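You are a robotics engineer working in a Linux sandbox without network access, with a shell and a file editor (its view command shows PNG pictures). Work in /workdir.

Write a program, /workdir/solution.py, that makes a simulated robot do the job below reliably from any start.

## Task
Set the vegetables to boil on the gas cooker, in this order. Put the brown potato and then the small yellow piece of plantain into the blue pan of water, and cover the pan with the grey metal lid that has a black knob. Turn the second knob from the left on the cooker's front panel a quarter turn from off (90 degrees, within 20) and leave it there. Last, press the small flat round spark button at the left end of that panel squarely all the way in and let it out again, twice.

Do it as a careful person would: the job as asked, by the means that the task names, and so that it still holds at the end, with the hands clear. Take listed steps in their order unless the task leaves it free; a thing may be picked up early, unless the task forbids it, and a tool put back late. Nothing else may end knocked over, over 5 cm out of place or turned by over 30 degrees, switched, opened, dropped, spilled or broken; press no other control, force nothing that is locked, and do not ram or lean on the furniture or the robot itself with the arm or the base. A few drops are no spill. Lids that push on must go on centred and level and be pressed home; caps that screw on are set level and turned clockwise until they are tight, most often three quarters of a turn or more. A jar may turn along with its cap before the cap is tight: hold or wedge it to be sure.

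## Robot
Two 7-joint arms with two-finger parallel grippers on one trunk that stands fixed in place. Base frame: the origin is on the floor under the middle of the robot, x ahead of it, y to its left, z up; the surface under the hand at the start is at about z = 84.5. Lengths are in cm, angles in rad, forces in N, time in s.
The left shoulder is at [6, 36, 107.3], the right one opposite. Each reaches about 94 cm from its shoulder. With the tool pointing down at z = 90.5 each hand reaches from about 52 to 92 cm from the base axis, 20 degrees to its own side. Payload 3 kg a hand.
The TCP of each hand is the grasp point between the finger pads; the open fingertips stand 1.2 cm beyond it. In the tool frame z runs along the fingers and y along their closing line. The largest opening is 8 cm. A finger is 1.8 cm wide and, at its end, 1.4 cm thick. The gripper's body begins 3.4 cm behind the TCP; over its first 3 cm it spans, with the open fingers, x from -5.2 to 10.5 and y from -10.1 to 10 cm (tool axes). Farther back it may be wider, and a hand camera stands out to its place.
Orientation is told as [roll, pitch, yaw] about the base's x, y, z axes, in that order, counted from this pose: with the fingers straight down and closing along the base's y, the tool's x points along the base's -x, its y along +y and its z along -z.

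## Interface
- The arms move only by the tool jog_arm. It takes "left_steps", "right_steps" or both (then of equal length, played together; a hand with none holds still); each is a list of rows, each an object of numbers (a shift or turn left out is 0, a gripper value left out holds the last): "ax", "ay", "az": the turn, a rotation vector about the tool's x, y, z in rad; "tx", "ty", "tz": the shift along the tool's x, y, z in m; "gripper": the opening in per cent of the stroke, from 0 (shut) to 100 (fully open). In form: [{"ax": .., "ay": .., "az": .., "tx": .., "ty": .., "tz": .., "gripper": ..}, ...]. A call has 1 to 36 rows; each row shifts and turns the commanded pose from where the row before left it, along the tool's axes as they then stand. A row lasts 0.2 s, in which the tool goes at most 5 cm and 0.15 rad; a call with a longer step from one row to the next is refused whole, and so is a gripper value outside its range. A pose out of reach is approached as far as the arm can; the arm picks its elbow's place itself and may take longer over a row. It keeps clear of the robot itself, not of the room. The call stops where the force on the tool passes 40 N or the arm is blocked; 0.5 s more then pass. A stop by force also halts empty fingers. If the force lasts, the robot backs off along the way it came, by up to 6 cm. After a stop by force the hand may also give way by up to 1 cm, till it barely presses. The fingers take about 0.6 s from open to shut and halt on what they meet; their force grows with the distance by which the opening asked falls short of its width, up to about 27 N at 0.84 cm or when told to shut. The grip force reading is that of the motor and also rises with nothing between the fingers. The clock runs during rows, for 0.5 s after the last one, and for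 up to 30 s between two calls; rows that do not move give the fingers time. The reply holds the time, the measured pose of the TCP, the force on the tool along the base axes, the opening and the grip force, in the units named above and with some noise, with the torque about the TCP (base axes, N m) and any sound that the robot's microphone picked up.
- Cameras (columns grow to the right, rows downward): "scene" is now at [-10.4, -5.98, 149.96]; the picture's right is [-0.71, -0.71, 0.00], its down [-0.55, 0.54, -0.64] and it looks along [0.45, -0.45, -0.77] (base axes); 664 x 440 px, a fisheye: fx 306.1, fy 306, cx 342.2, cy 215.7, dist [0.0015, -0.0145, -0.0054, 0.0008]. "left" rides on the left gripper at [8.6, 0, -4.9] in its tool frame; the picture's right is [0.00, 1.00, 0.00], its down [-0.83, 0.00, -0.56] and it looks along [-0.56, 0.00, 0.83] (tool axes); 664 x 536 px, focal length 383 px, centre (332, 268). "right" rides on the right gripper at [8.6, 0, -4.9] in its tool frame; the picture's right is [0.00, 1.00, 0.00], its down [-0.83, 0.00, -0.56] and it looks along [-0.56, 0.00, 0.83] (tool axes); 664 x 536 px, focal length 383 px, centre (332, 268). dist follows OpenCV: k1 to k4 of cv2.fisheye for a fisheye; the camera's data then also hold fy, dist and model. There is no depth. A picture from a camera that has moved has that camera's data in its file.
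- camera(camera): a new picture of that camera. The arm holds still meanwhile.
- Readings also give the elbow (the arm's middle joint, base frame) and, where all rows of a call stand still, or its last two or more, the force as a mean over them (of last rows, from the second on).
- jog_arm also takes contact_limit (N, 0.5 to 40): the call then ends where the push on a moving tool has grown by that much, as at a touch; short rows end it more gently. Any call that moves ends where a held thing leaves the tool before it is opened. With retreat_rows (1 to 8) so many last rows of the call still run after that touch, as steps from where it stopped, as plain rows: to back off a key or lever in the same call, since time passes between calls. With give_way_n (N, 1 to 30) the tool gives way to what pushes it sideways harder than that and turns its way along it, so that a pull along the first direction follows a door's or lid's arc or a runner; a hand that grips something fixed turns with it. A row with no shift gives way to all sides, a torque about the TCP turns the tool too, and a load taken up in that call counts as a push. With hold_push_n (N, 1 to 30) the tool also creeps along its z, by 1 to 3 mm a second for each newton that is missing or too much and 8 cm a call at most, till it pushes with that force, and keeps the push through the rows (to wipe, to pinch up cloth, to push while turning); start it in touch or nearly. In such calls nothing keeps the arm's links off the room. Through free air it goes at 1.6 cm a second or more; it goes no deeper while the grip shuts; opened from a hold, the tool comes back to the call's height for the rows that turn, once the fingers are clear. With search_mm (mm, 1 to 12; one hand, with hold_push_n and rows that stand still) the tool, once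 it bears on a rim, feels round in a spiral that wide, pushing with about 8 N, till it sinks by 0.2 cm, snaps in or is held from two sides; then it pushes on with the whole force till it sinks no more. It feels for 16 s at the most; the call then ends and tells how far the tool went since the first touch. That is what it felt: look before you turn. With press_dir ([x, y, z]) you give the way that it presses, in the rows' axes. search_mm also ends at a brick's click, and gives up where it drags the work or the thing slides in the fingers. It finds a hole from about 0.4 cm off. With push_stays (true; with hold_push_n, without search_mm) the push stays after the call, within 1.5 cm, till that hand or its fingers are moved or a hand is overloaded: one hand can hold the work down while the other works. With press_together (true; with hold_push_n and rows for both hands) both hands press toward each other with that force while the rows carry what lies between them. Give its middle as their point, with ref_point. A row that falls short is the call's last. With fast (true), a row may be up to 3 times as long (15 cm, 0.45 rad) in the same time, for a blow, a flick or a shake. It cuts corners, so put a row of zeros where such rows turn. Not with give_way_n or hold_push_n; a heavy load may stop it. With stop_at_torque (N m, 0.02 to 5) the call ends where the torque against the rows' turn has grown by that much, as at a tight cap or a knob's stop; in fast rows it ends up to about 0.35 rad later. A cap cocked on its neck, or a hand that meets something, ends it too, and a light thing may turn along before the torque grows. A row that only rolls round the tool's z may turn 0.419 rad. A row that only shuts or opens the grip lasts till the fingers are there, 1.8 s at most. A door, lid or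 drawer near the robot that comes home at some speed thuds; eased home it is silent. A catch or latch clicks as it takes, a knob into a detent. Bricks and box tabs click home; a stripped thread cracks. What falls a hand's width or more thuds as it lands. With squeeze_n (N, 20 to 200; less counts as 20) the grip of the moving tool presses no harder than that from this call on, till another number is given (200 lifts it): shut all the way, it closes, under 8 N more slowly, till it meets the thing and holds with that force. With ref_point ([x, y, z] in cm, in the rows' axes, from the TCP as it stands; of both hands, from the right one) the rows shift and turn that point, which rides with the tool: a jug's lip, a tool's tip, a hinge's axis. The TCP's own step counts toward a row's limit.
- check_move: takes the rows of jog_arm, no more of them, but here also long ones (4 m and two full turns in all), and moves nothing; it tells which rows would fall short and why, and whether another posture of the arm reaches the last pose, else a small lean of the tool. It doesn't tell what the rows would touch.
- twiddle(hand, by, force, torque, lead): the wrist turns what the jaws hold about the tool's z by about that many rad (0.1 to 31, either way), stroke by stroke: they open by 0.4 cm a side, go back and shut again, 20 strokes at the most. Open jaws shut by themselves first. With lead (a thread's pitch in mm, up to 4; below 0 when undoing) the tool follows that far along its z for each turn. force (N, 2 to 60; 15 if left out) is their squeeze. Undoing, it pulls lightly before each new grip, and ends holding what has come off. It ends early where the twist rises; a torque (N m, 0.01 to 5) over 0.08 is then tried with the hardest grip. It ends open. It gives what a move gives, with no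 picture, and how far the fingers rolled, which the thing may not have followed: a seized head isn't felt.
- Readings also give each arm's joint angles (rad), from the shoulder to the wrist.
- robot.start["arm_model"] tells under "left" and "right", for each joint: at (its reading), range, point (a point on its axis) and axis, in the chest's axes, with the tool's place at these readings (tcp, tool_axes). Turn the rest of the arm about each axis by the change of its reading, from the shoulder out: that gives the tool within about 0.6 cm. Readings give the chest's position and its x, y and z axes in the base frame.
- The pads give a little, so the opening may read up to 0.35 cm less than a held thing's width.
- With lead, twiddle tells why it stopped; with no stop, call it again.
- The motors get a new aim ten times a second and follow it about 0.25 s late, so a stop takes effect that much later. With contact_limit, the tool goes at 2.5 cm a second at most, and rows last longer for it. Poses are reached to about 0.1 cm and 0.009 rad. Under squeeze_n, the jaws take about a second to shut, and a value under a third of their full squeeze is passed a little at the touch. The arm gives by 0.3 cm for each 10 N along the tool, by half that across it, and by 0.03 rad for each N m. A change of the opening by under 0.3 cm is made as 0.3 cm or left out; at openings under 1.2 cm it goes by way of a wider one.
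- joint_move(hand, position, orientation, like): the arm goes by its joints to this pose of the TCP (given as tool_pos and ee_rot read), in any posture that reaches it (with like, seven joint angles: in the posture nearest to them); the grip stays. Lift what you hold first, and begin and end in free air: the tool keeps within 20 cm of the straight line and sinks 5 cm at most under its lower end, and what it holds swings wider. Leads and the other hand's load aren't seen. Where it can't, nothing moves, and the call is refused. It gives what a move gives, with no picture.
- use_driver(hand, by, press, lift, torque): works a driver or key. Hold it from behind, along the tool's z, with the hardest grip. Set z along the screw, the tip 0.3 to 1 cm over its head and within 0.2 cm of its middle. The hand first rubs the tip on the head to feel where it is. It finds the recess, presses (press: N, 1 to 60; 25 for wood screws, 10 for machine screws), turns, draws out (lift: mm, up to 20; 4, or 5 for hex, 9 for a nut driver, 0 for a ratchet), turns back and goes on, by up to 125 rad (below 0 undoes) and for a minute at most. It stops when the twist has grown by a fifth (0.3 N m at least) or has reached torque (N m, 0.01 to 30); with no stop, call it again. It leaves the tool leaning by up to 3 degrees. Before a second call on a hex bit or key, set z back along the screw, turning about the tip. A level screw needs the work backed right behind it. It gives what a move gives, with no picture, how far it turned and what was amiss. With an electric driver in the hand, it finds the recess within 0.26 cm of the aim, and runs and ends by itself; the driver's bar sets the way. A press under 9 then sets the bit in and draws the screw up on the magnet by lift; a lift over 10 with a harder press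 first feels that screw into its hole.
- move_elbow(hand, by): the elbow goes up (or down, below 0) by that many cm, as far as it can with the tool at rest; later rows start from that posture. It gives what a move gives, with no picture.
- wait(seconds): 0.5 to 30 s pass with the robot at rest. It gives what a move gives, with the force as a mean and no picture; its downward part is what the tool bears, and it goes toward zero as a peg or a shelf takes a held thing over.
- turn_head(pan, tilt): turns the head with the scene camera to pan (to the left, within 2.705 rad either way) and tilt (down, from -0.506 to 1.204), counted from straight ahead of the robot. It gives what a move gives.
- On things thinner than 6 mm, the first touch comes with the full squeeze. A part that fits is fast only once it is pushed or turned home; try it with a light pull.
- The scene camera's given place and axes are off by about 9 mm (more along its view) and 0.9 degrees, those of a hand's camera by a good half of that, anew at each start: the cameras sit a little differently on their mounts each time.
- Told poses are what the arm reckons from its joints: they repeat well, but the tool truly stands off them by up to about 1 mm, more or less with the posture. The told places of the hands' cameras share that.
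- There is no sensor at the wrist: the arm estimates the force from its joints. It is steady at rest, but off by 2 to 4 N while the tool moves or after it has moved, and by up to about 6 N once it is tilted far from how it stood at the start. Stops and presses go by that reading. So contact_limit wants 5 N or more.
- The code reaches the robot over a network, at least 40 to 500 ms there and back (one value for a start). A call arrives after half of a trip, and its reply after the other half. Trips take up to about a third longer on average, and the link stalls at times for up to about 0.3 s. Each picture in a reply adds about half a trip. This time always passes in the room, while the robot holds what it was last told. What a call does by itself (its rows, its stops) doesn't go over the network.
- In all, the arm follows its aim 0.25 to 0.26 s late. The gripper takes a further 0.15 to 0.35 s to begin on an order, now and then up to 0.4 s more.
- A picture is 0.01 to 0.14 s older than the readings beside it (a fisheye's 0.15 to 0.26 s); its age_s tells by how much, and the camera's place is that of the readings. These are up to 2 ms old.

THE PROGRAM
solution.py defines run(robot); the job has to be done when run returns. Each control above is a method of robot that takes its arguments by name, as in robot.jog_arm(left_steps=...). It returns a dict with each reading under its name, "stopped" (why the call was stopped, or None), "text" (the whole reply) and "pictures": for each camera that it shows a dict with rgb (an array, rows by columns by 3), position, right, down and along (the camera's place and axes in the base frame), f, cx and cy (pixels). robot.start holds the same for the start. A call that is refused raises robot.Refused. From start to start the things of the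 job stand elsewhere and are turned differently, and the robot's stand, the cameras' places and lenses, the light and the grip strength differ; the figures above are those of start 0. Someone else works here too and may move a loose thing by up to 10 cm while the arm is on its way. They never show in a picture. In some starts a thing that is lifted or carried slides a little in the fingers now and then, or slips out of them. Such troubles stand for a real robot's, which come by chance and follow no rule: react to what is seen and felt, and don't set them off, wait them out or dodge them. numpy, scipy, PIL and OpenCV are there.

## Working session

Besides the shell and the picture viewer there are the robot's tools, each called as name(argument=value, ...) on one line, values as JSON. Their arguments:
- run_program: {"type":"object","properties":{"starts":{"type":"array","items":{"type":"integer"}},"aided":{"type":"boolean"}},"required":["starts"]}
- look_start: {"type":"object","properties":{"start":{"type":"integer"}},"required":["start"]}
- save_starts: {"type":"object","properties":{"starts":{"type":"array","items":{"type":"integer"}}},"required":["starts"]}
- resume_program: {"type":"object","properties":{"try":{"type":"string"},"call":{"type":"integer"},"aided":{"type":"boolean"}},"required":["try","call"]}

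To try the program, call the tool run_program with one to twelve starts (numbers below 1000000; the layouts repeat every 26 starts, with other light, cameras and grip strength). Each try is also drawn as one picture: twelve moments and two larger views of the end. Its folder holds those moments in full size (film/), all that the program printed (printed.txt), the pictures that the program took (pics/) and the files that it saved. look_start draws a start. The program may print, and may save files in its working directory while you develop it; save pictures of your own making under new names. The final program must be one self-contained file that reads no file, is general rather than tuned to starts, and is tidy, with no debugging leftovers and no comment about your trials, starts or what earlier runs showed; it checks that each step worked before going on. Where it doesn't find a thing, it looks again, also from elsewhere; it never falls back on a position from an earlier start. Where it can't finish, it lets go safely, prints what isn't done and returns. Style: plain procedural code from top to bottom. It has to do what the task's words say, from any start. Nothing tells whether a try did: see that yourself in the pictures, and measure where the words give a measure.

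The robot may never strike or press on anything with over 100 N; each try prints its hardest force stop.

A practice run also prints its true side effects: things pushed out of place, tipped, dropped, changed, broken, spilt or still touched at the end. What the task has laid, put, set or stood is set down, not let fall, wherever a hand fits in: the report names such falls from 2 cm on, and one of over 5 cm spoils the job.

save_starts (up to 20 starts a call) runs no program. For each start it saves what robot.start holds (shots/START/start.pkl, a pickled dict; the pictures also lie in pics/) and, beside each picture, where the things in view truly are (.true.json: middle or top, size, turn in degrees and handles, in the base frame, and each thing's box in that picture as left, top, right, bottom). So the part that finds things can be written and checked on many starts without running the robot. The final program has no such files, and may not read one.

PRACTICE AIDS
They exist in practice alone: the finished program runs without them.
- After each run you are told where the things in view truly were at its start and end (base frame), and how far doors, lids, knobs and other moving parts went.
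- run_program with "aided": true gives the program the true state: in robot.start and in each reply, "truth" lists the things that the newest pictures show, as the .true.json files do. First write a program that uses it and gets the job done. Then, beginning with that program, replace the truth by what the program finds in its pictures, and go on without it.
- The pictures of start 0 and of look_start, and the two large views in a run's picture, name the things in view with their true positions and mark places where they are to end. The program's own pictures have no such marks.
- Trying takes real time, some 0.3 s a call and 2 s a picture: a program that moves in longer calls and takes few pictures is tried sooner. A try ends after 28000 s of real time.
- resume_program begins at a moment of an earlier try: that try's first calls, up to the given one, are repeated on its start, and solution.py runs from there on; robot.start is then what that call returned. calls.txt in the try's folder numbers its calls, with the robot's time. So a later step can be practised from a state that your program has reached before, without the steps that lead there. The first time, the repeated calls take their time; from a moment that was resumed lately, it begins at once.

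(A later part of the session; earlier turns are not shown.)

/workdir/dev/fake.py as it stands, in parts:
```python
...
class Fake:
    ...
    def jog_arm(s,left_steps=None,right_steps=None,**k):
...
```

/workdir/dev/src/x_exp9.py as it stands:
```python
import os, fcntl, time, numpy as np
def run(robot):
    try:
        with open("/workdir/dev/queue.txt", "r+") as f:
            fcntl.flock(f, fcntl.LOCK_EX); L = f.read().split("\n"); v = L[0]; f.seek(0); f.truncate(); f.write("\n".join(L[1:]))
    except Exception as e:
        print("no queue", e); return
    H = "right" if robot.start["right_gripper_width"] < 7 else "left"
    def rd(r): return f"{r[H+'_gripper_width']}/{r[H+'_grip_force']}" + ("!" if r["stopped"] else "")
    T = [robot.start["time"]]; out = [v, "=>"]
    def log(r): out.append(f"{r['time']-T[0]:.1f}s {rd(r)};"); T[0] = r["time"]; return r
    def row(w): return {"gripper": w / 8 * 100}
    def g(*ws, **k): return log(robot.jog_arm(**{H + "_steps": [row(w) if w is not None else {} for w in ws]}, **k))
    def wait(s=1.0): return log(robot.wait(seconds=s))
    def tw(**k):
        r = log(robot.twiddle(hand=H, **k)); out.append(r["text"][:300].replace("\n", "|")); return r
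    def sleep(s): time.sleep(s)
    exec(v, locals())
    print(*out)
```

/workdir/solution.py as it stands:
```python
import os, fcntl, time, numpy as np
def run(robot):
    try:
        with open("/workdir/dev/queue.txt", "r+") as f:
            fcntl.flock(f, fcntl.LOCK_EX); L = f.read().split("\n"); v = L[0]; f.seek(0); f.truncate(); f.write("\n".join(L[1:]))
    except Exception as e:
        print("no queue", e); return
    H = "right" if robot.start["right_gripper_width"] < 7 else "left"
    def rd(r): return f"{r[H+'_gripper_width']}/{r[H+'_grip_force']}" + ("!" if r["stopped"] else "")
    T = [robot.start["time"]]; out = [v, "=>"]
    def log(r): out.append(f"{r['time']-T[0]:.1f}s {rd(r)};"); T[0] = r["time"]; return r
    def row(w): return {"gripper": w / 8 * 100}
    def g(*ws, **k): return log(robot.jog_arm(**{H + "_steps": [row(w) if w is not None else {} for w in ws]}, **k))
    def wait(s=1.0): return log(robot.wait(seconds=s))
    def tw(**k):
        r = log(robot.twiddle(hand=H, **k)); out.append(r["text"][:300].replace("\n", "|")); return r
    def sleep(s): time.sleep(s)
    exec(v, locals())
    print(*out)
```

resume_program(try="049_start36", call=23, aided=true)

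```text
start 36: the program ran to its end; ended at 56 s after 5 calls; force stops 0; side effects: plantain piece broken; plantain piece is still touched; picture: runs/050_start36/film.png
truly, at the start (base frame, cm): potato middle [61.5, -20.0, 91.2], turned 50.0 degrees; milk pan middle [47.8, -54.0, 91.9], turned -135.0 degrees; fried plantain piece middle [82.7, -39.9, 89.9], turned -54.0 degrees; pot lid middle [41.4, -71.1, 89.9], turned -135.0 degrees; front left ring knob middle [35.2, -40.4, 79.8], turned to 0.0 degrees (shut 0.0, open 150.0); spark button middle [46.6, -30.2, 79.6], slid to -0.0 (shut 0.0, open 0.3); burner cap middle [36.1, -65.8, 86.3], turned -135.0 degrees; pan support middle [60.9, -57.2, 86.1], turned -135.0 degrees; pan support middle [44.2, -73.9, 86.1], turned -135.0 degrees; front right ring knob middle [29.5, -46.1, 79.8], turned to 0.0 degrees (shut 0.0, open 150.0); back left ring knob middle [40.9, -34.8, 79.8], turned to 0.0 degrees (shut 0.0, open 150.0)
truly, at the end (base frame, cm): potato middle [61.5, -20.0, 91.2], turned 50.0 degrees; milk pan middle [47.8, -54.0, 91.9], turned -135.0 degrees; fried plantain piece middle [82.7, -39.9, 89.9], turned -54.0 degrees; pot lid middle [41.4, -71.1, 89.9], turned -135.0 degrees; front left ring knob middle [35.2, -40.4, 79.8], turned to 0.0 degrees (shut 0.0, open 150.0); spark button middle [46.6, -30.2, 79.6], slid to -0.0 (shut 0.0, open 0.3); dish soap tub middle [100.2, -50.0, 91.8], turned -173.0 degrees; dish sponge middle [100.2, -50.0, 93.8]; pan support middle [60.9, -57.2, 86.1], turned -135.0 degrees; burner cap middle [69.0, -65.3, 86.3], turned -135.0 degrees; back left ring knob middle [40.9, -34.8, 79.8], turned to 0.0 degrees (shut 0.0, open 150.0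)
truly, parts that move: front left ring knob turns from 0 (shut) to 150 (open) degrees: 0 at the start, 0 to 0 on the way, 0 at the end; spark button slides from 0 (shut) to 3 (open) mm: -0 at the start, -0 to -0 on the way, -0 at the end; front right ring knob turns from 0 (shut) to 150 (open) degrees: 0 at the start, 0 to 0 on the way, 0 at the end; back left ring knob turns from 0 (shut) to 150 (open) degrees: 0 at the start, 0 to 0 on the way, 0 at the end; microwave door turns from 0 (shut) to 95 (open) degrees: 0 at the start, 0 to 0 on the way, 0 at the end
g(3.2); wait(); g(6); g(3.2); wait() => 1.5s 3.22/33.3; 1.9s 3.18/0.5; 1.5s 5.99/0.1; 1.5s 3.18/0.3; 1.9s 3.18/0.8;
```

resume_program(try="049_start36", call=23, aided=true)

```text
start 36: the program ran to its end; ended at 58 s after 5 calls; force stops 0; side effects: plantain piece is still touched; picture: runs/051_start36/film.png
truly, at the start (base frame, cm): potato middle [61.5, -20.0, 91.2], turned 50.0 degrees; milk pan middle [47.8, -54.0, 91.9], turned -135.0 degrees; fried plantain piece middle [82.7, -39.9, 89.9], turned -54.0 degrees; pot lid middle [41.4, -71.1, 89.9], turned -135.0 degrees; front left ring knob middle [35.2, -40.4, 79.8], turned to 0.0 degrees (shut 0.0, open 150.0); spark button middle [46.6, -30.2, 79.6], slid to -0.0 (shut 0.0, open 0.3); burner cap middle [36.1, -65.8, 86.3], turned -135.0 degrees; pan support middle [60.9, -57.2, 86.1], turned -135.0 degrees; pan support middle [44.2, -73.9, 86.1], turned -135.0 degrees; front right ring knob middle [29.5, -46.1, 79.8], turned to 0.0 degrees (shut 0.0, open 150.0); back left ring knob middle [40.9, -34.8, 79.8], turned to 0.0 degrees (shut 0.0, open 150.0)
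truly, at the end (base frame, cm): potato middle [61.5, -20.0, 91.2], turned 50.0 degrees; milk pan middle [47.8, -54.0, 91.9], turned -135.0 degrees; fried plantain piece middle [82.7, -39.9, 89.9], turned -54.0 degrees; pot lid middle [41.4, -71.1, 89.9], turned -135.0 degrees; front left ring knob middle [35.2, -40.4, 79.8], turned to 0.0 degrees (shut 0.0, open 150.0); spark button middle [46.6, -30.2, 79.6], slid to -0.0 (shut 0.0, open 0.3); pan support middle [60.9, -57.2, 86.1], turned -135.0 degrees; burner cap middle [69.0, -65.3, 86.3], turned -135.0 degrees; back left ring knob middle [40.9, -34.8, 79.8], turned to 0.0 degrees (shut 0.0, open 150.0)
truly, parts that move: front left ring knob turns from 0 (shut) to 150 (open) degrees: 0 at the start, 0 to 0 on the way, 0 at the end; spark button slides from 0 (shut) to 3 (open) mm: -0 at the start, -0 to -0 on the way, -0 at the end; front right ring knob turns from 0 (shut) to 150 (open) degrees: 0 at the start, 0 to 0 on the way, 0 at the end; back left ring knob turns from 0 (shut) to 150 (open) degrees: 0 at the start, 0 to 0 on the way, 0 at the end
sleep(0.13); g(3.2); wait(); g(6); g(3.2); wait() => 2.4s 3.37/10.5; 1.9s 3.37/9.7; 1.4s 5.96/0.1; 2.3s 3.37/9.5; 1.9s 3.37/10.0;
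```

resume_program(try="049_start36", call=23, aided=true)

```text
start 36: the program ran to its end; ended at 58 s after 5 calls; force stops 0; side effects: plantain piece is still touched; picture: runs/052_start36/film.png
truly, at the start (base frame, cm): potato middle [61.5, -20.0, 91.2], turned 50.0 degrees; milk pan middle [47.8, -54.0, 91.9], turned -135.0 degrees; fried plantain piece middle [82.7, -39.9, 89.9], turned -54.0 degrees; pot lid middle [41.4, -71.1, 89.9], turned -135.0 degrees; front left ring knob middle [35.2, -40.4, 79.8], turned to 0.0 degrees (shut 0.0, open 150.0); spark button middle [46.6, -30.2, 79.6], slid to -0.0 (shut 0.0, open 0.3); burner cap middle [36.1, -65.8, 86.3], turned -135.0 degrees; pan support middle [60.9, -57.2, 86.1], turned -135.0 degrees; pan support middle [44.2, -73.9, 86.1], turned -135.0 degrees; front right ring knob middle [29.5, -46.1, 79.8], turned to 0.0 degrees (shut 0.0, open 150.0); back left ring knob middle [40.9, -34.8, 79.8], turned to 0.0 degrees (shut 0.0, open 150.0)
truly, at the end (base frame, cm): potato middle [61.5, -20.0, 91.2], turned 50.0 degrees; milk pan middle [47.8, -54.0, 91.9], turned -135.0 degrees; fried plantain piece middle [82.7, -39.9, 89.9], turned -54.0 degrees; pot lid middle [41.4, -71.1, 89.9], turned -135.0 degrees; front left ring knob middle [35.2, -40.4, 79.8], turned to 0.0 degrees (shut 0.0, open 150.0); spark button middle [46.6, -30.2, 79.6], slid to -0.0 (shut 0.0, open 0.3); pan support middle [60.9, -57.2, 86.1], turned -135.0 degrees; burner cap middle [69.0, -65.3, 86.3], turned -135.0 degrees; back left ring knob middle [40.9, -34.8, 79.8], turned to 0.0 degrees (shut 0.0, open 150.0)
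truly, parts that move: front left ring knob turns from 0 (shut) to 150 (open) degrees: 0 at the start, 0 to 0 on the way, 0 at the end; spark button slides from 0 (shut) to 3 (open) mm: -0 at the start, -0 to -0 on the way, -0 at the end; front right ring knob turns from 0 (shut) to 150 (open) degrees: 0 at the start, 0 to 0 on the way, 0 at the end; back left ring knob turns from 0 (shut) to 150 (open) degrees: 0 at the start, 0 to 0 on the way, 0 at the end
g(3.2, squeeze_n=20); wait(); g(6); g(3.2); wait() => 2.5s 3.37/10.2; 1.9s 3.37/9.7; 1.7s 5.96/0.1; 2.5s 3.37/10.0; 1.9s 3.37/10.2;
```

resume_program(try="049_start36", call=23, aided=true)

```text
start 36: the program ran to its end; ended at 61 s after 5 calls; force stops 0; side effects: plantain piece broken; plantain piece is still touched; picture: runs/053_start36/film.png
truly, at the start (base frame, cm): potato middle [61.5, -20.0, 91.2], turned 50.0 degrees; milk pan middle [47.8, -54.0, 91.9], turned -135.0 degrees; fried plantain piece middle [82.7, -39.9, 89.9], turned -54.0 degrees; pot lid middle [41.4, -71.1, 89.9], turned -135.0 degrees; front left ring knob middle [35.2, -40.4, 79.8], turned to 0.0 degrees (shut 0.0, open 150.0); spark button middle [46.6, -30.2, 79.6], slid to -0.0 (shut 0.0, open 0.3); burner cap middle [36.1, -65.8, 86.3], turned -135.0 degrees; pan support middle [60.9, -57.2, 86.1], turned -135.0 degrees; pan support middle [44.2, -73.9, 86.1], turned -135.0 degrees; front right ring knob middle [29.5, -46.1, 79.8], turned to 0.0 degrees (shut 0.0, open 150.0); back left ring knob middle [40.9, -34.8, 79.8], turned to 0.0 degrees (shut 0.0, open 150.0)
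truly, at the end (base frame, cm): potato middle [61.5, -20.0, 91.2], turned 50.0 degrees; milk pan middle [47.8, -54.0, 91.9], turned -135.0 degrees; fried plantain piece middle [82.7, -39.9, 89.9], turned -48.0 degrees; pot lid middle [41.4, -71.1, 89.9], turned -135.0 degrees; front left ring knob middle [35.2, -40.4, 79.8], turned to 0.0 degrees (shut 0.0, open 150.0); spark button middle [46.6, -30.2, 79.6], slid to -0.0 (shut 0.0, open 0.3); pan support middle [60.9, -57.2, 86.1], turned -135.0 degrees; back left ring knob middle [40.9, -34.8, 79.8], turned to 0.0 degrees (shut 0.0, open 150.0)
truly, parts that move: front left ring knob turns from 0 (shut) to 150 (open) degrees: 0 at the start, 0 to 0 on the way, 0 at the end; spark button slides from 0 (shut) to 3 (open) mm: -0 at the start, -0 to -0 on the way, -0 at the end; front right ring knob turns from 0 (shut) to 150 (open) degrees: 0 at the start, 0 to 0 on the way, 0 at the end; back left ring knob turns from 0 (shut) to 150 (open) degrees: 0 at the start, 0 to 0 on the way, 0 at the end
tw(by=-0.1, force=4, lead=-0.5); wait(); g(6); g(3.2); wait() => 6.1s 4.59/0.1; time: 53.6|left_tool_pos: [38.59, 36.02, 104.45]|left_ee_rot: [-0.187, 0.182, -0.815]|left_contact_force: [-0.4, 0.0, 0.0]|left_mean force: [-0.45, 0.03, 0.0]|left_torque: [-0.02, -0.11, -0.12]|left_gripper_width: 7.99|left_grip_force: 0.0|left_joint angles: [0.012, -0.499, -0.01, 2.601, -0.005, 1.3 1.9s 4.59/0.1; 1.5s 5.96/0.0; 1.5s 3.22/1.8; 1.9s 3.26/2.3;
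```

```bash
cd /workdir/dev; cat > src/x_exp10.py <<'E'
import time, numpy as np
def run(robot):
    H = "right" if robot.start["right_gripper_width"] < 7 else "left"
    rng = np.random.default_rng(3)
    def jog(rows, **k): return robot.jog_arm(**{H + "_steps": rows}, **k)
    def g(w, **k): return jog([{"gripper": w / 8 * 100}], **k)
    def rd(r): return f"{r[H+'_gripper_width']:.2f}/{r[H+'_grip_force']:.0f}" + ("!" if r["stopped"] else "")
    roll, y, ask = 0.0, 0.0, 3.2
    time.sleep(0.13)
    out = []
    for i in range(110):
        kind = "-yraw"[i % 5]
        if kind == "y":
            new = rng.choice([-0.3, -0.15, 0.15, 0.3]); new = -np.sign(y) * abs(new) if y else new
            jog([{"ty": new / 100}]); y += new
        if kind == "r":
            new = rng.uniform(-0.7, 0.7); jog([{"az": (new - roll) / 4}] * 4); roll = new
        if kind == "a":
            jog([{"tz": -0.02}] * 2); g(0); g(6); jog([{"tz": 0.02}] * 2)
        if kind == "w": robot.wait(seconds=6)
        time.sleep(rng.uniform(0, 0.1))
        r = g(ask); r2 = robot.wait(seconds=0.5)
        out.append(f"{kind}{rd(r)}" + (f"({rd(r2)})" if abs(r2[H+'_grip_force'] - r[H+'_grip_force']) > 2 else ""))
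        if r2[H + "_grip_force"] < 4: ask = round(ask - 0.12, 2); out.append(f"[ask {ask}]")
        g(6)
    print(*out)
E
cp src/x_exp10.py /workdir/solution.py
```

```text
(no output)
```

resume_program(try="049_start36", call=23, aided=true)

```text
start 36: the program ran to its end; ended at 927 s after 484 calls; force stops 0; side effects: plantain piece broken; picture: runs/054_start36/film.png
truly, at the start (base frame, cm): potato middle [61.5, -20.0, 91.2], turned 50.0 degrees; milk pan middle [47.8, -54.0, 91.9], turned -135.0 degrees; fried plantain piece middle [82.7, -39.9, 89.9], turned -54.0 degrees; pot lid middle [41.4, -71.1, 89.9], turned -135.0 degrees; front left ring knob middle [35.2, -40.4, 79.8], turned to 0.0 degrees (shut 0.0, open 150.0); spark button middle [46.6, -30.2, 79.6], slid to -0.0 (shut 0.0, open 0.3); burner cap middle [36.1, -65.8, 86.3], turned -135.0 degrees; pan support middle [60.9, -57.2, 86.1], turned -135.0 degrees; pan support middle [44.2, -73.9, 86.1], turned -135.0 degrees; front right ring knob middle [29.5, -46.1, 79.8], turned to 0.0 degrees (shut 0.0, open 150.0); back left ring knob middle [40.9, -34.8, 79.8], turned to 0.0 degrees (shut 0.0, open 150.0)
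truly, at the end (base frame, cm): potato middle [61.5, -20.0, 91.2], turned 50.0 degrees; milk pan middle [47.8, -54.0, 91.9], turned -135.0 degrees; fried plantain piece middle [81.2, -42.3, 89.9], turned -82.0 degrees; pot lid middle [41.4, -71.1, 89.9], turned -135.0 degrees; front left ring knob middle [35.2, -40.4, 79.8], turned to 0.0 degrees (shut 0.0, open 150.0); spark button middle [46.6, -30.2, 79.6], slid to -0.0 (shut 0.0, open 0.3); pan support middle [60.9, -57.2, 86.1], turned -135.0 degrees; back left ring knob middle [40.9, -34.8, 79.8], turned to 0.0 degrees (shut 0.0, open 150.0)
truly, parts that move: front left ring knob turns from 0 (shut) to 150 (open) degrees: 0 at the start, 0 to 0 on the way, 0 at the end; spark button slides from 0 (shut) to 3 (open) mm: -0 at the start, -0 to -0 on the way, -0 at the end; front right ring knob turns from 0 (shut) to 150 (open) degrees: 0 at the start, 0 to 0 on the way, 0 at the end; back left ring knob turns from 0 (shut) to 150 (open) degrees: 0 at the start, 0 to 0 on the way, 0 at the end
-3.11/30(3.18/0) [ask 3.08] y3.00/5 r3.00/4 a3.11/2 [ask 2.96] w3.00/5 -3.00/6 y2.92/10(3.00/1) [ask 2.84] r3.00/7 a2.92/12(2.96/9) w2.96/8 -2.96/9 y2.96/8 r2.85/5 a2.85/5! w2.85/4 -2.55/24!(2.85/2) [ask 2.72] y2.77/2 [ask 2.6] r2.70/4 a2.70/4 w2.55/30(2.37/26) -2.63/2 [ask 2.48] y2.55/5 r2.29/27! a2.52/3 [ask 2.36] w2.44/4 -2.26/30! y2.37/5 r2.18/28! a2.41/3 [ask 2.24] w2.37/5 -2.22/0! [ask 2.12] y2.11/0 [ask 2.0] r2.04/0 [ask 1.88] a1.85/0 [ask 1.76] w1.55/1 [ask 1.64] -1.63/0 [ask 1.52] y1.55/0 [ask 1.4] r1.41/0 [ask 1.28] a1.29/0 [ask 1.16] w1.15/0 [ask 1.04] -1.00/0 [ask 0.92] y0.93/0 [ask 0.8] r0.74/0 [ask 0.68] a0.70/0 [ask 0.56] w0.52/0 [ask 0.44] -0.41/0 [ask 0.32] y0.26/0 [ask 0.2] r0.11/0 [ask 0.08] a0.00/27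 w0.00/26 -0.00/27 y0.00/27 r0.00/19 a0.00/27 w0.00/27 -0.00/27 y0.00/27 r0.00/28 a0.00/27 w0.00/24 -0.00/25 y0.00/25 r0.00/27 a0.00/23 w0.00/26 -0.00/24 y0.00/27 r0.00/26 a0.00/20 w0.00/27 -0.00/26 y0.00/26 r0.00/27 a0.00/26 w0.00/27 -0.00/24 y0.00/27 r0.00/27 a0.00/27 w0.00/27 -0.00/23 y0.00/26 r0.00/28 a0.00/28 w0.00/27 -0.00/24 y0.00/26 r0.00/27 a0.00/25 w0.00/19 -0.00/27 y0.00/27 r0.00/27 a0.00/27 w0.00/27 -0.00/27 y0.00/25 r0.00/25 a0.00/24 w0.00/28 -0.00/25 y0.00/25 r0.00/27 a0.00/26 w0.00/27 -0.00/27 y0.00/27 r0.00/28 a0.00/26 w0.00/27
```

```bash
cd /workdir/dev; cp src/x_exp9.py /workdir/solution.py
cat > queue.txt <<'E'
g(3.0); wait(); g(6); g(3.2); g(6)
sleep(0.05); g(3.0); wait(); g(6); g(3.2); g(6)
g(3.32); wait(); g(6); g(3.2); g(6)
sleep(0.05); g(3.32); wait(); g(6); g(3.2); g(6)
sleep(0.05); g(3.2, squeeze_n=20); wait(); g(6); g(3.2); g(6)
sleep(0.05); g(3.2); wait(); g(6); g(3.2); g(6)
E
```

```text
(no output)
```

resume_program(try="049_start36", call=23, aided=true)

```text
start 36: the program ran to its end; ended at 57 s after 5 calls; force stops 0; side effects: none; picture: runs/055_start36/film.png
truly, at the start (base frame, cm): potato middle [61.5, -20.0, 91.2], turned 50.0 degrees; milk pan middle [47.8, -54.0, 91.9], turned -135.0 degrees; fried plantain piece middle [82.7, -39.9, 89.9], turned -54.0 degrees; pot lid middle [41.4, -71.1, 89.9], turned -135.0 degrees; front left ring knob middle [35.2, -40.4, 79.8], turned to 0.0 degrees (shut 0.0, open 150.0); spark button middle [46.6, -30.2, 79.6], slid to -0.0 (shut 0.0, open 0.3); burner cap middle [36.1, -65.8, 86.3], turned -135.0 degrees; pan support middle [60.9, -57.2, 86.1], turned -135.0 degrees; pan support middle [44.2, -73.9, 86.1], turned -135.0 degrees; front right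 ring knob middle [29.5, -46.1, 79.8], turned to 0.0 degrees (shut 0.0, open 150.0); back left ring knob middle [40.9, -34.8, 79.8], turned to 0.0 degrees (shut 0.0, open 150.0)
truly, at the end (base frame, cm): potato middle [61.5, -20.0, 91.2], turned 50.0 degrees; milk pan middle [47.8, -54.0, 91.9], turned -135.0 degrees; fried plantain piece middle [82.7, -39.9, 89.9], turned -54.0 degrees; pot lid middle [41.4, -71.1, 89.9], turned -135.0 degrees; front left ring knob middle [35.2, -40.4, 79.8], turned to 0.0 degrees (shut 0.0, open 150.0); spark button middle [46.6, -30.2, 79.6], slid to -0.0 (shut 0.0, open 0.3); pan support middle [60.9, -57.2, 86.1], turned -135.0 degrees; burner cap middle [69.0, -65.3, 86.3], turned -135.0 degrees; back left ring knob middle [40.9, -34.8, 79.8], turned to 0.0 degrees (shut 0.0, open 150.0)
truly, parts that move: front left ring knob turns from 0 (shut) to 150 (open) degrees: 0 at the start, 0 to 0 on the way, 0 at the end; spark button slides from 0 (shut) to 3 (open) mm: -0 at the start, -0 to -0 on the way, -0 at the end; front right ring knob turns from 0 (shut) to 150 (open) degrees: 0 at the start, 0 to 0 on the way, 0 at the end; back left ring knob turns from 0 (shut) to 150 (open) degrees: 0 at the start, 0 to 0 on the way, 0 at the end
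g(3.0); wait(); g(6); g(3.2); g(6) => 2.4s 3.18/9.4; 1.9s 3.18/8.9; 1.7s 5.96/0.1; 1.5s 3.29/3.9; 1.5s 5.99/0.1;
```

resume_program(try="049_start36", call=23, aided=true)

```text
start 36: the program ran to its end; ended at 57 s after 5 calls; force stops 0; side effects: none; picture: runs/056_start36/film.png
truly, at the start (base frame, cm): potato middle [61.5, -20.0, 91.2], turned 50.0 degrees; milk pan middle [47.8, -54.0, 91.9], turned -135.0 degrees; fried plantain piece middle [82.7, -39.9, 89.9], turned -54.0 degrees; pot lid middle [41.4, -71.1, 89.9], turned -135.0 degrees; front left ring knob middle [35.2, -40.4, 79.8], turned to 0.0 degrees (shut 0.0, open 150.0); spark button middle [46.6, -30.2, 79.6], slid to -0.0 (shut 0.0, open 0.3); burner cap middle [36.1, -65.8, 86.3], turned -135.0 degrees; pan support middle [60.9, -57.2, 86.1], turned -135.0 degrees; pan support middle [44.2, -73.9, 86.1], turned -135.0 degrees; front right ring knob middle [29.5, -46.1, 79.8], turned to 0.0 degrees (shut 0.0, open 150.0); back left ring knob middle [40.9, -34.8, 79.8], turned to 0.0 degrees (shut 0.0, open 150.0)
truly, at the end (base frame, cm): potato middle [61.5, -20.0, 91.2], turned 50.0 degrees; milk pan middle [47.8, -54.0, 91.9], turned -135.0 degrees; fried plantain piece middle [82.7, -39.9, 89.9], turned -54.0 degrees; pot lid middle [41.4, -71.1, 89.9], turned -135.0 degrees; front left ring knob middle [35.2, -40.4, 79.8], turned to 0.0 degrees (shut 0.0, open 150.0); spark button middle [46.6, -30.2, 79.6], slid to -0.0 (shut 0.0, open 0.3); pan support middle [60.9, -57.2, 86.1], turned -135.0 degrees; burner cap middle [69.0, -65.3, 86.3], turned -135.0 degrees; back left ring knob middle [40.9, -34.8, 79.8], turned to 0.0 degrees (shut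 0.0, open 150.0)
truly, parts that move: front left ring knob turns from 0 (shut) to 150 (open) degrees: 0 at the start, 0 to 0 on the way, 0 at the end; spark button slides from 0 (shut) to 3 (open) mm: -0 at the start, -0 to -0 on the way, -0 at the end; front right ring knob turns from 0 (shut) to 150 (open) degrees: 0 at the start, 0 to 0 on the way, 0 at the end; back left ring knob turns from 0 (shut) to 150 (open) degrees: 0 at the start, 0 to 0 on the way, 0 at the end
sleep(0.05); g(3.0); wait(); g(6); g(3.2); g(6) => 2.4s 3.18/9.4; 1.9s 3.18/8.9; 1.7s 5.96/0.1; 1.5s 3.29/3.9; 1.5s 5.99/0.1;
```

resume_program(try="049_start36", call=23, aided=true)

```text
start 36: the program ran to its end; ended at 56 s after 5 calls; force stops 0; side effects: plantain piece broken; picture: runs/057_start36/film.png
truly, at the start (base frame, cm): potato middle [61.5, -20.0, 91.2], turned 50.0 degrees; milk pan middle [47.8, -54.0, 91.9], turned -135.0 degrees; fried plantain piece middle [82.7, -39.9, 89.9], turned -54.0 degrees; pot lid middle [41.4, -71.1, 89.9], turned -135.0 degrees; front left ring knob middle [35.2, -40.4, 79.8], turned to 0.0 degrees (shut 0.0, open 150.0); spark button middle [46.6, -30.2, 79.6], slid to -0.0 (shut 0.0, open 0.3); burner cap middle [36.1, -65.8, 86.3], turned -135.0 degrees; pan support middle [60.9, -57.2, 86.1], turned -135.0 degrees; pan support middle [44.2, -73.9, 86.1], turned -135.0 degrees; front right ring knob middle [29.5, -46.1, 79.8], turned to 0.0 degrees (shut 0.0, open 150.0); back left ring knob middle [40.9, -34.8, 79.8], turned to 0.0 degrees (shut 0.0, open 150.0)
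truly, at the end (base frame, cm): potato middle [61.5, -20.0, 91.2], turned 50.0 degrees; milk pan middle [47.8, -54.0, 91.9], turned -135.0 degrees; fried plantain piece middle [82.7, -39.9, 89.9], turned -54.0 degrees; pot lid middle [41.4, -71.1, 89.9], turned -135.0 degrees; front left ring knob middle [35.2, -40.4, 79.8], turned to 0.0 degrees (shut 0.0, open 150.0); spark button middle [46.6, -30.2, 79.6], slid to -0.0 (shut 0.0, open 0.3); pan support middle [60.9, -57.2, 86.1], turned -135.0 degrees; burner cap middle [69.0, -65.3, 86.3], turned -135.0 degrees; back left ring knob middle [40.9, -34.8, 79.8], turned to 0.0 degrees (shut 0.0, open 150.0)
truly, parts that move: front left ring knob turns from 0 (shut) to 150 (open) degrees: 0 at the start, 0 to 0 on the way, 0 at the end; spark button slides from 0 (shut) to 3 (open) mm: -0 at the start, -0 to -0 on the way, -0 at the end; front right ring knob turns from 0 (shut) to 150 (open) degrees: 0 at the start, 0 to 0 on the way, 0 at the end; back left ring knob turns from 0 (shut) to 150 (open) degrees: 0 at the start, 0 to 0 on the way, 0 at the end
g(3.32); wait(); g(6); g(3.2); g(6) => 1.7s 2.92/20.0!; 1.9s 3.33/0.0; 1.5s 6.03/0.1; 1.5s 3.11/3.9; 1.4s 5.99/0.1;
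```

resume_program(try="049_start36", call=23, aided=true)

```text
start 36: the program ran to its end; ended at 56 s after 5 calls; force stops 0; side effects: none; picture: runs/058_start36/film.png
truly, at the start (base frame, cm): potato middle [61.5, -20.0, 91.2], turned 50.0 degrees; milk pan middle [47.8, -54.0, 91.9], turned -135.0 degrees; fried plantain piece middle [82.7, -39.9, 89.9], turned -54.0 degrees; pot lid middle [41.4, -71.1, 89.9], turned -135.0 degrees; front left ring knob middle [35.2, -40.4, 79.8], turned to 0.0 degrees (shut 0.0, open 150.0); spark button middle [46.6, -30.2, 79.6], slid to -0.0 (shut 0.0, open 0.3); burner cap middle [36.1, -65.8, 86.3], turned -135.0 degrees; pan support middle [60.9, -57.2, 86.1], turned -135.0 degrees; pan support middle [44.2, -73.9, 86.1], turned -135.0 degrees; front right ring knob middle [29.5, -46.1, 79.8], turned to 0.0 degrees (shut 0.0, open 150.0); back left ring knob middle [40.9, -34.8, 79.8], turned to 0.0 degrees (shut 0.0, open 150.0)
truly, at the end (base frame, cm): potato middle [61.5, -20.0, 91.2], turned 50.0 degrees; milk pan middle [47.8, -54.0, 91.9], turned -135.0 degrees; fried plantain piece middle [82.7, -39.9, 89.9], turned -54.0 degrees; pot lid middle [41.4, -71.1, 89.9], turned -135.0 degrees; front left ring knob middle [35.2, -40.4, 79.8], turned to 0.0 degrees (shut 0.0, open 150.0); spark button middle [46.6, -30.2, 79.6], slid to -0.0 (shut 0.0, open 0.3); pan support middle [60.9, -57.2, 86.1], turned -135.0 degrees; burner cap middle [69.0, -65.3, 86.3], turned -135.0 degrees; back left ring knob middle [40.9, -34.8, 79.8], turned to 0.0 degrees (shut 0.0, open 150.0)
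truly, parts that move: front left ring knob turns from 0 (shut) to 150 (open) degrees: 0 at the start, 0 to 0 on the way, 0 at the end; spark button slides from 0 (shut) to 3 (open) mm: -0 at the start, -0 to -0 on the way, -0 at the end; front right ring knob turns from 0 (shut) to 150 (open) degrees: 0 at the start, 0 to 0 on the way, 0 at the end; back left ring knob turns from 0 (shut) to 150 (open) degrees: 0 at the start, 0 to 0 on the way, 0 at the end
sleep(0.05); g(3.32); wait(); g(6); g(3.2); g(6) => 1.6s 3.44/5.8; 1.9s 3.44/5.3; 1.5s 5.96/0.1; 2.0s 3.37/9.6; 1.5s 5.96/0.1;
```

resume_program(try="049_start36", call=23, aided=true)

```text
start 36: the program ran to its end; ended at 58 s after 5 calls; force stops 0; side effects: none; picture: runs/059_start36/film.png
truly, at the start (base frame, cm): potato middle [61.5, -20.0, 91.2], turned 50.0 degrees; milk pan middle [47.8, -54.0, 91.9], turned -135.0 degrees; fried plantain piece middle [82.7, -39.9, 89.9], turned -54.0 degrees; pot lid middle [41.4, -71.1, 89.9], turned -135.0 degrees; front left ring knob middle [35.2, -40.4, 79.8], turned to 0.0 degrees (shut 0.0, open 150.0); spark button middle [46.6, -30.2, 79.6], slid to -0.0 (shut 0.0, open 0.3); burner cap middle [36.1, -65.8, 86.3], turned -135.0 degrees; pan support middle [60.9, -57.2, 86.1], turned -135.0 degrees; pan support middle [44.2, -73.9, 86.1], turned -135.0 degrees; front right ring knob middle [29.5, -46.1, 79.8], turned to 0.0 degrees (shut 0.0, open 150.0); back left ring knob middle [40.9, -34.8, 79.8], turned to 0.0 degrees (shut 0.0, open 150.0)
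truly, at the end (base frame, cm): potato middle [61.5, -20.0, 91.2], turned 50.0 degrees; milk pan middle [47.8, -54.0, 91.9], turned -135.0 degrees; fried plantain piece middle [82.7, -40.0, 89.9], turned -54.0 degrees; pot lid middle [41.4, -71.1, 89.9], turned -135.0 degrees; front left ring knob middle [35.2, -40.4, 79.8], turned to 0.0 degrees (shut 0.0, open 150.0); spark button middle [46.6, -30.2, 79.6], slid to -0.0 (shut 0.0, open 0.3); pan support middle [60.9, -57.2, 86.1], turned -135.0 degrees; burner cap middle [69.0, -65.3, 86.3], turned -135.0 degrees; back left ring knob middle [40.9, -34.8, 79.8], turned to 0.0 degrees (shut 0.0, open 150.0)
truly, parts that move: front left ring knob turns from 0 (shut) to 150 (open) degrees: 0 at the start, 0 to 0 on the way, 0 at the end; spark button slides from 0 (shut) to 3 (open) mm: -0 at the start, -0 to -0 on the way, -0 at the end; front right ring knob turns from 0 (shut) to 150 (open) degrees: 0 at the start, 0 to 0 on the way, 0 at the end; back left ring knob turns from 0 (shut) to 150 (open) degrees: 0 at the start, 0 to 0 on the way, 0 at the end
sleep(0.05); g(3.2, squeeze_n=20); wait(); g(6); g(3.2); g(6) => 2.6s 3.37/10.2; 1.9s 3.37/9.7; 1.7s 5.96/0.1; 2.4s 3.37/10.4; 1.5s 5.96/0.0;
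```

resume_program(try="049_start36", call=23, aided=true)

```text
start 36: the program ran to its end; ended at 57 s after 5 calls; force stops 0; side effects: none; picture: runs/060_start36/film.png
truly, at the start (base frame, cm): potato middle [61.5, -20.0, 91.2], turned 50.0 degrees; milk pan middle [47.8, -54.0, 91.9], turned -135.0 degrees; fried plantain piece middle [82.7, -39.9, 89.9], turned -54.0 degrees; pot lid middle [41.4, -71.1, 89.9], turned -135.0 degrees; front left ring knob middle [35.2, -40.4, 79.8], turned to 0.0 degrees (shut 0.0, open 150.0); spark button middle [46.6, -30.2, 79.6], slid to -0.0 (shut 0.0, open 0.3); burner cap middle [36.1, -65.8, 86.3], turned -135.0 degrees; pan support middle [60.9, -57.2, 86.1], turned -135.0 degrees; pan support middle [44.2, -73.9, 86.1], turned -135.0 degrees; front right ring knob middle [29.5, -46.1, 79.8], turned to 0.0 degrees (shut 0.0, open 150.0); back left ring knob middle [40.9, -34.8, 79.8], turned to 0.0 degrees (shut 0.0, open 150.0)
truly, at the end (base frame, cm): potato middle [61.5, -20.0, 91.2], turned 50.0 degrees; milk pan middle [47.8, -54.0, 91.9], turned -135.0 degrees; fried plantain piece middle [82.7, -39.9, 89.9], turned -54.0 degrees; pot lid middle [41.4, -71.1, 89.9], turned -135.0 degrees; front left ring knob middle [35.2, -40.4, 79.8], turned to 0.0 degrees (shut 0.0, open 150.0); spark button middle [46.6, -30.2, 79.6], slid to -0.0 (shut 0.0, open 0.3); pan support middle [60.9, -57.2, 86.1], turned -135.0 degrees; burner cap middle [69.0, -65.3, 86.3], turned -135.0 degrees; back left ring knob middle [40.9, -34.8, 79.8], turned to 0.0 degrees (shut 0.0, open 150.0)
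truly, parts that move: front left ring knob turns from 0 (shut) to 150 (open) degrees: 0 at the start, 0 to 0 on the way, 0 at the end; spark button slides from 0 (shut) to 3 (open) mm: -0 at the start, -0 to -0 on the way, -0 at the end; front right ring knob turns from 0 (shut) to 150 (open) degrees: 0 at the start, 0 to 0 on the way, 0 at the end; back left ring knob turns from 0 (shut) to 150 (open) degrees: 0 at the start, 0 to 0 on the way, 0 at the end
sleep(0.05); g(3.2); wait(); g(6); g(3.2); g(6) => 2.3s 3.37/10.4; 1.8s 3.37/9.7; 1.6s 5.96/0.1; 2.2s 3.37/9.5; 1.5s 5.96/0.1;
```

```bash
cd /workdir/dev; sed -n 18,30p /workdir/runs/049_start68/calls.txt | tr '\n' ';'; cat > src/x_exp10.py <<'E'
import time, numpy as np
def run(robot):
    H = "right" if robot.start["right_gripper_width"] < 7 else "left"
    rng = np.random.default_rng(3)
    def jog(rows, **k): return robot.jog_arm(**{H + "_steps": rows}, **k)
    def g(w, **k): return jog([{"gripper": w / 8 * 100}], **k)
    def rd(r): return f"{r[H+'_gripper_width']:.2f}/{r[H+'_grip_force']:.0f}" + ("!" if r["stopped"] else "")
    out = []; kicks = 0
    for i in range(60):
        s = (i * 0.618 % 1) * 0.2
        t = g(6)["time"]; time.sleep(s)
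        r = g(3.2)
        out.append(f"{s*100:.0f}:{r['time']-t:.1f}:{rd(r)}")
        kicks += r[H + "_grip_force"] < 4 or r[H + "_grip_force"] > 14
        if kicks > 3: break
    g(6)
    print(*out)
E
cp src/x_exp10.py /workdir/solution.py
```

```text
18 32.4 s camera;19 34.4 s jog_arm;20 35.5 s jog_arm;21 35.7 s camera;22 37.2 s jog_arm;23 38.6 s jog_arm;24 39.7 s jog_arm;25 41.6 s jog_arm;26 42.5 s jog_arm;27 42.7 s camera;28 44.2 s jog_arm;29 44.6 s camera;30 46.2 s jog_arm;
```

```bash
grep -n -m1 -B4 wait /workdir/runs/049_start68/calls.txt | tr '\n' ';'
```

```text
36-36 52.9 s camera;37-37 56.4 s jog_arm;38-38 57.3 s jog_arm;39-39 59.1 s jog_arm;40:40 60.8 s wait;
```

resume_program(try="049_start68", call=38, aided=true)

```text
start 68: the program ran to its end; ended at 227 s after 121 calls; force stops 0; side effects: none; picture: runs/061_start68/film.png
truly, at the start (base frame, cm): potato middle [95.9, 27.9, 91.2], turned -65.0 degrees; milk pan middle [82.0, -14.4, 91.9], turned -90.0 degrees; fried plantain piece middle [74.7, 24.4, 89.9], turned 6.0 degrees; pot lid middle [89.5, -31.0, 89.9], turned -90.0 degrees; front left ring knob middle [63.5, -13.7, 79.8], turned to 0.0 degrees (shut 0.0, open 150.0); spark button middle [64.3, 1.6, 79.6], slid to -0.0 (shut 0.0, open 0.3)
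truly, at the end (base frame, cm): milk pan middle [82.0, -14.4, 91.9], turned -90.0 degrees; fried plantain piece middle [80.6, 24.1, 89.9], turned 6.0 degrees; pan support middle [93.5, -7.4, 86.1], turned -90.0 degrees; dish soap tub middle [116.2, 25.5, 91.8], turned -128.0 degrees; dish sponge middle [116.2, 25.5, 93.8]; back left ring knob middle [63.5, -5.7, 79.8], turned to 0.0 degrees (shut 0.0, open 150.0)
truly, parts that move: front left ring knob turns from 0 (shut) to 150 (open) degrees: 0 at the start, 0 to 0 on the way, 0 at the end; spark button slides from 0 (shut) to 3 (open) mm: -0 at the start, -0 to -0 on the way, -0 at the end; back left ring knob turns from 0 (shut) to 150 (open) degrees: 0 at the start, 0 to 0 on the way, 0 at the end
0:1.8:3.36/9 12:1.5:3.36/8 5:1.3:3.36/8 17:1.5:3.38/9 9:1.4:3.36/9 2:1.4:3.36/9 14:1.4:3.36/8 7:1.6:3.36/9 19:1.4:3.36/10 11:1.3:3.36/10 4:1.3:3.36/9 16:1.4:3.36/8 8:1.4:3.36/9 1:1.3:3.36/9 13:1.4:3.38/9 5:2.0:3.36/10 18:1.5:3.36/9 10:1.6:3.36/9 2:1.3:3.36/8 15:1.4:3.38/9 7:1.4:3.36/10 20:1.5:3.36/10 12:1.4:3.36/9 4:1.5:3.36/9 17:1.5:3.38/8 9:1.4:3.38/9 1:1.4:3.38/9 14:1.8:3.36/9 6:1.5:3.36/9 18:1.5:3.36/8 11:1.5:3.36/10 3:1.5:3.36/9 16:1.5:3.36/10 8:1.4:3.36/10 0:1.3:3.36/9 13:1.5:3.38/9 5:2.0:3.36/9 17:1.5:3.36/10 10:1.5:3.36/9 2:1.3:3.36/9 14:1.5:3.36/8 7:1.4:3.36/10 19:1.5:3.36/10 11:1.4:3.36/9 4:1.6:3.36/9 16:1.5:3.36/9 9:1.6:3.36/9 1:1.3:3.36/8 13:1.6:3.36/9 6:1.4:3.36/9 18:2.1:3.40/8 10:1.4:3.38/9 3:1.9:3.36/9 15:1.9:3.40/7 7:1.6:3.36/9 20:1.5:3.36/9 12:2.1:3.36/9 5:1.3:3.36/9 17:1.6:3.36/9 9:1.4:3.36/10
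```

```bash
cd /workdir/dev; cat > src/x_exp10.py <<'E'
import time, numpy as np
def run(robot):
    H = "right" if robot.start["right_gripper_width"] < 7 else "left"
    def jog(rows, **k): return robot.jog_arm(**{H + "_steps": rows}, **k)
    def g(w, **k): return jog([{"gripper": w / 8 * 100}], **k)
    def rd(r): return f"{r[H+'_gripper_width']:.2f}/{r[H+'_grip_force']:.0f}" + ("!" if r["stopped"] else "")
    time.sleep(0.06)
    out = [rd(g(3.2))]
    for i in range(46):
        s = (i * 0.618 % 1) * 0.2
        t = g(6)["time"]
        if 20 <= i < 40: t = jog([{"ty": 0.003 * (-1) ** i}])["time"]
        ask = 3.2 if i < 40 else 3.2 - 0.12 * (i - 39)
        time.sleep(s)
        r = g(ask)
        out.append(f"{'y' * (20 <= i < 40)}{s*100:.0f}:{r['time']-t:.1f}:{rd(r)}")
        if r[H + "_grip_force"] < 4 or r[H + "_grip_force"] > 14: break
    g(6)
    print(*out)
E
cp src/x_exp10.py /workdir/solution.py
```

```text
(no output)
```

resume_program(try="049_start36", call=23, aided=true)

```text
start 36: the program ran to its end; ended at 54 s after 4 calls; force stops 0; side effects: plantain piece broken; picture: runs/062_start36/film.png
truly, at the start (base frame, cm): potato middle [61.5, -20.0, 91.2], turned 50.0 degrees; milk pan middle [47.8, -54.0, 91.9], turned -135.0 degrees; fried plantain piece middle [82.7, -39.9, 89.9], turned -54.0 degrees; pot lid middle [41.4, -71.1, 89.9], turned -135.0 degrees; front left ring knob middle [35.2, -40.4, 79.8], turned to 0.0 degrees (shut 0.0, open 150.0); spark button middle [46.6, -30.2, 79.6], slid to -0.0 (shut 0.0, open 0.3); burner cap middle [36.1, -65.8, 86.3], turned -135.0 degrees; pan support middle [60.9, -57.2, 86.1], turned -135.0 degrees; pan support middle [44.2, -73.9, 86.1], turned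 -135.0 degrees; front right ring knob middle [29.5, -46.1, 79.8], turned to 0.0 degrees (shut 0.0, open 150.0); back left ring knob middle [40.9, -34.8, 79.8], turned to 0.0 degrees (shut 0.0, open 150.0)
truly, at the end (base frame, cm): potato middle [61.5, -20.0, 91.2], turned 50.0 degrees; milk pan middle [47.8, -54.0, 91.9], turned -135.0 degrees; fried plantain piece middle [82.7, -39.9, 89.9], turned -54.0 degrees; pot lid middle [41.4, -71.1, 89.9], turned -135.0 degrees; front left ring knob middle [35.2, -40.4, 79.8], turned to 0.0 degrees (shut 0.0, open 150.0); spark button middle [46.6, -30.2, 79.6], slid to -0.0 (shut 0.0, open 0.3); pan support middle [60.9, -57.2, 86.1], turned -135.0 degrees; burner cap middle [69.0, -65.3, 86.3], turned -135.0 degrees; back left ring knob middle [40.9, -34.8, 79.8], turned to 0.0 degrees (shut 0.0, open 150.0)
truly, parts that move: front left ring knob turns from 0 (shut) to 150 (open) degrees: 0 at the start, 0 to 0 on the way, 0 at the end; spark button slides from 0 (shut) to 3 (open) mm: -0 at the start, -0 to -0 on the way, -0 at the end; front right ring knob turns from 0 (shut) to 150 (open) degrees: 0 at the start, 0 to 0 on the way, 0 at the end; back left ring knob turns from 0 (shut) to 150 (open) degrees: 0 at the start, 0 to 0 on the way, 0 at the end
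3.11/30 0:1.5:3.22/0
```

```bash
uptime; nproc
```

```text
 10:04:33 up 11:14,  0 users,  load average: 0.00, 0.00, 0.00
2
```

```bash
cd /workdir/dev; sed -i 's/time.sleep(0.06)/time.sleep(0.035)/' src/x_exp10.py; cp src/x_exp10.py /workdir/solution.py
```

```text
(no output)
```

resume_program(try="049_start36", call=23, aided=true)

```text
start 36: the program ran to its end; ended at 235 s after 110 calls; force stops 0; side effects: plantain piece broken; picture: runs/063_start36/film.png
truly, at the start (base frame, cm): potato middle [61.5, -20.0, 91.2], turned 50.0 degrees; milk pan middle [47.8, -54.0, 91.9], turned -135.0 degrees; fried plantain piece middle [82.7, -39.9, 89.9], turned -54.0 degrees; pot lid middle [41.4, -71.1, 89.9], turned -135.0 degrees; front left ring knob middle [35.2, -40.4, 79.8], turned to 0.0 degrees (shut 0.0, open 150.0); spark button middle [46.6, -30.2, 79.6], slid to -0.0 (shut 0.0, open 0.3); burner cap middle [36.1, -65.8, 86.3], turned -135.0 degrees; pan support middle [60.9, -57.2, 86.1], turned -135.0 degrees; pan support middle [44.2, -73.9, 86.1], turned -135.0 degrees; front right ring knob middle [29.5, -46.1, 79.8], turned to 0.0 degrees (shut 0.0, open 150.0); back left ring knob middle [40.9, -34.8, 79.8], turned to 0.0 degrees (shut 0.0, open 150.0)
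truly, at the end (base frame, cm): potato middle [61.5, -20.0, 91.2], turned 50.0 degrees; milk pan middle [47.8, -54.0, 91.9], turned -135.0 degrees; fried plantain piece middle [82.7, -40.0, 89.9], turned -60.0 degrees; pot lid middle [41.4, -71.1, 89.9], turned -135.0 degrees; front left ring knob middle [35.2, -40.4, 79.8], turned to 0.0 degrees (shut 0.0, open 150.0); spark button middle [46.6, -30.2, 79.6], slid to -0.0 (shut 0.0, open 0.3); pan support middle [60.9, -57.2, 86.1], turned -135.0 degrees; burner cap middle [69.0, -65.3, 86.3], turned -135.0 degrees; back left ring knob middle [40.9, -34.8, 79.8], turned to 0.0 degrees (shut 0.0, open 150.0)
truly, parts that move: front left ring knob turns from 0 (shut) to 150 (open) degrees: 0 at the start, 0 to 0 on the way, 0 at the end; spark button slides from 0 (shut) to 3 (open) mm: -0 at the start, -0 to -0 on the way, -0 at the end; front right ring knob turns from 0 (shut) to 150 (open) degrees: 0 at the start, 0 to 0 on the way, 0 at the end; back left ring knob turns from 0 (shut) to 150 (open) degrees: 0 at the start, 0 to 0 on the way, 0 at the end
3.37/10 0:2.3:3.37/10 12:2.3:3.37/10 5:2.2:3.37/10 17:2.5:3.37/9 9:2.4:3.37/9 2:2.3:3.37/9 14:2.2:3.37/10 7:2.0:3.37/10 19:1.7:3.37/9 11:2.2:3.37/10 4:2.5:3.37/9 16:2.2:3.37/10 8:2.2:3.37/10 1:2.1:3.37/9 13:2.4:3.37/9 5:2.1:3.37/10 18:2.3:3.37/10 10:2.2:3.37/10 2:2.2:3.37/10 15:2.1:3.37/9 y7:2.1:3.37/9 y20:2.5:3.37/10 y12:1.6:3.37/10 y4:2.1:3.37/10 y17:2.7:3.37/9 y9:2.4:3.37/10 y1:2.1:3.37/9 y14:2.3:3.37/10 y6:2.1:3.37/9 y18:2.3:3.37/9 y11:1.7:3.37/8 y3:2.0:3.37/10 y16:1.7:3.37/9 y8:2.4:3.37/9 y0:1.5:3.33/11 y13:2.4:3.33/8 y5:1.5:3.33/10 y17:2.5:3.37/8 y10:2.5:3.37/8 y2:2.3:3.37/8 14:2.4:3.29/12 7:2.3:3.11/10 19:2.3:3.07/12 11:1.8:2.96/17
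```

```bash
cd /workdir/dev; sed -i 's/    def sleep(s): time.sleep(s)/    def sleep(s): time.sleep(s)\n    def y(d): return log(robot.jog_arm(**{H + "_steps": [{"ty": d \/ 300}] * 3}))/' src/x_exp9.py; cp src/x_exp9.py /workdir/solution.py
cat > queue.txt <<'E'
y(1.4); y(-1.15); g(3.2); g(6)
y(1.4); y(-1.15); sleep(0.033); g(3.2); g(6)
y(1.4); y(-1.15); sleep(0.066); g(3.2); g(6)
sleep(0.075); g(3.08); g(6)
sleep(0.09); g(3.08); g(6)
E
```

```text
(no output)
```

resume_program(try="049_start36", call=23, aided=true)

```text
start 36: the program ran to its end; ended at 54 s after 4 calls; force stops 0; side effects: none; picture: runs/064_start36/film.png
truly, at the start (base frame, cm): potato middle [61.5, -20.0, 91.2], turned 50.0 degrees; milk pan middle [47.8, -54.0, 91.9], turned -135.0 degrees; fried plantain piece middle [82.7, -39.9, 89.9], turned -54.0 degrees; pot lid middle [41.4, -71.1, 89.9], turned -135.0 degrees; front left ring knob middle [35.2, -40.4, 79.8], turned to 0.0 degrees (shut 0.0, open 150.0); spark button middle [46.6, -30.2, 79.6], slid to -0.0 (shut 0.0, open 0.3); burner cap middle [36.1, -65.8, 86.3], turned -135.0 degrees; pan support middle [60.9, -57.2, 86.1], turned -135.0 degrees; pan support middle [44.2, -73.9, 86.1], turned -135.0 degrees; front right ring knob middle [29.5, -46.1, 79.8], turned to 0.0 degrees (shut 0.0, open 150.0); back left ring knob middle [40.9, -34.8, 79.8], turned to 0.0 degrees (shut 0.0, open 150.0)
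truly, at the end (base frame, cm): potato middle [61.5, -20.0, 91.2], turned 50.0 degrees; milk pan middle [47.8, -54.0, 91.9], turned -135.0 degrees; fried plantain piece middle [82.4, -39.7, 89.9], turned -53.0 degrees; pot lid middle [41.4, -71.1, 89.9], turned -135.0 degrees; front left ring knob middle [35.2, -40.4, 79.8], turned to 0.0 degrees (shut 0.0, open 150.0); spark button middle [46.6, -30.2, 79.6], slid to -0.0 (shut 0.0, open 0.3); pan support middle [60.9, -57.2, 86.1], turned -135.0 degrees; burner cap middle [69.0, -65.3, 86.3], turned -135.0 degrees; back left ring knob middle [40.9, -34.8, 79.8], turned to 0.0 degrees (shut 0.0, open 150.0)
truly, parts that move: front left ring knob turns from 0 (shut) to 150 (open) degrees: 0 at the start, 0 to 0 on the way, 0 at the end; spark button slides from 0 (shut) to 3 (open) mm: -0 at the start, -0 to -0 on the way, -0 at the end; front right ring knob turns from 0 (shut) to 150 (open) degrees: 0 at the start, 0 to 0 on the way, 0 at the end; back left ring knob turns from 0 (shut) to 150 (open) degrees: 0 at the start, 0 to 0 on the way, 0 at the end
y(1.4); y(-1.15); g(3.2); g(6) => 1.5s 5.99/0.2; 1.5s 5.99/0.1; 2.2s 3.37/11.0; 1.3s 6.07/0.0;
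```

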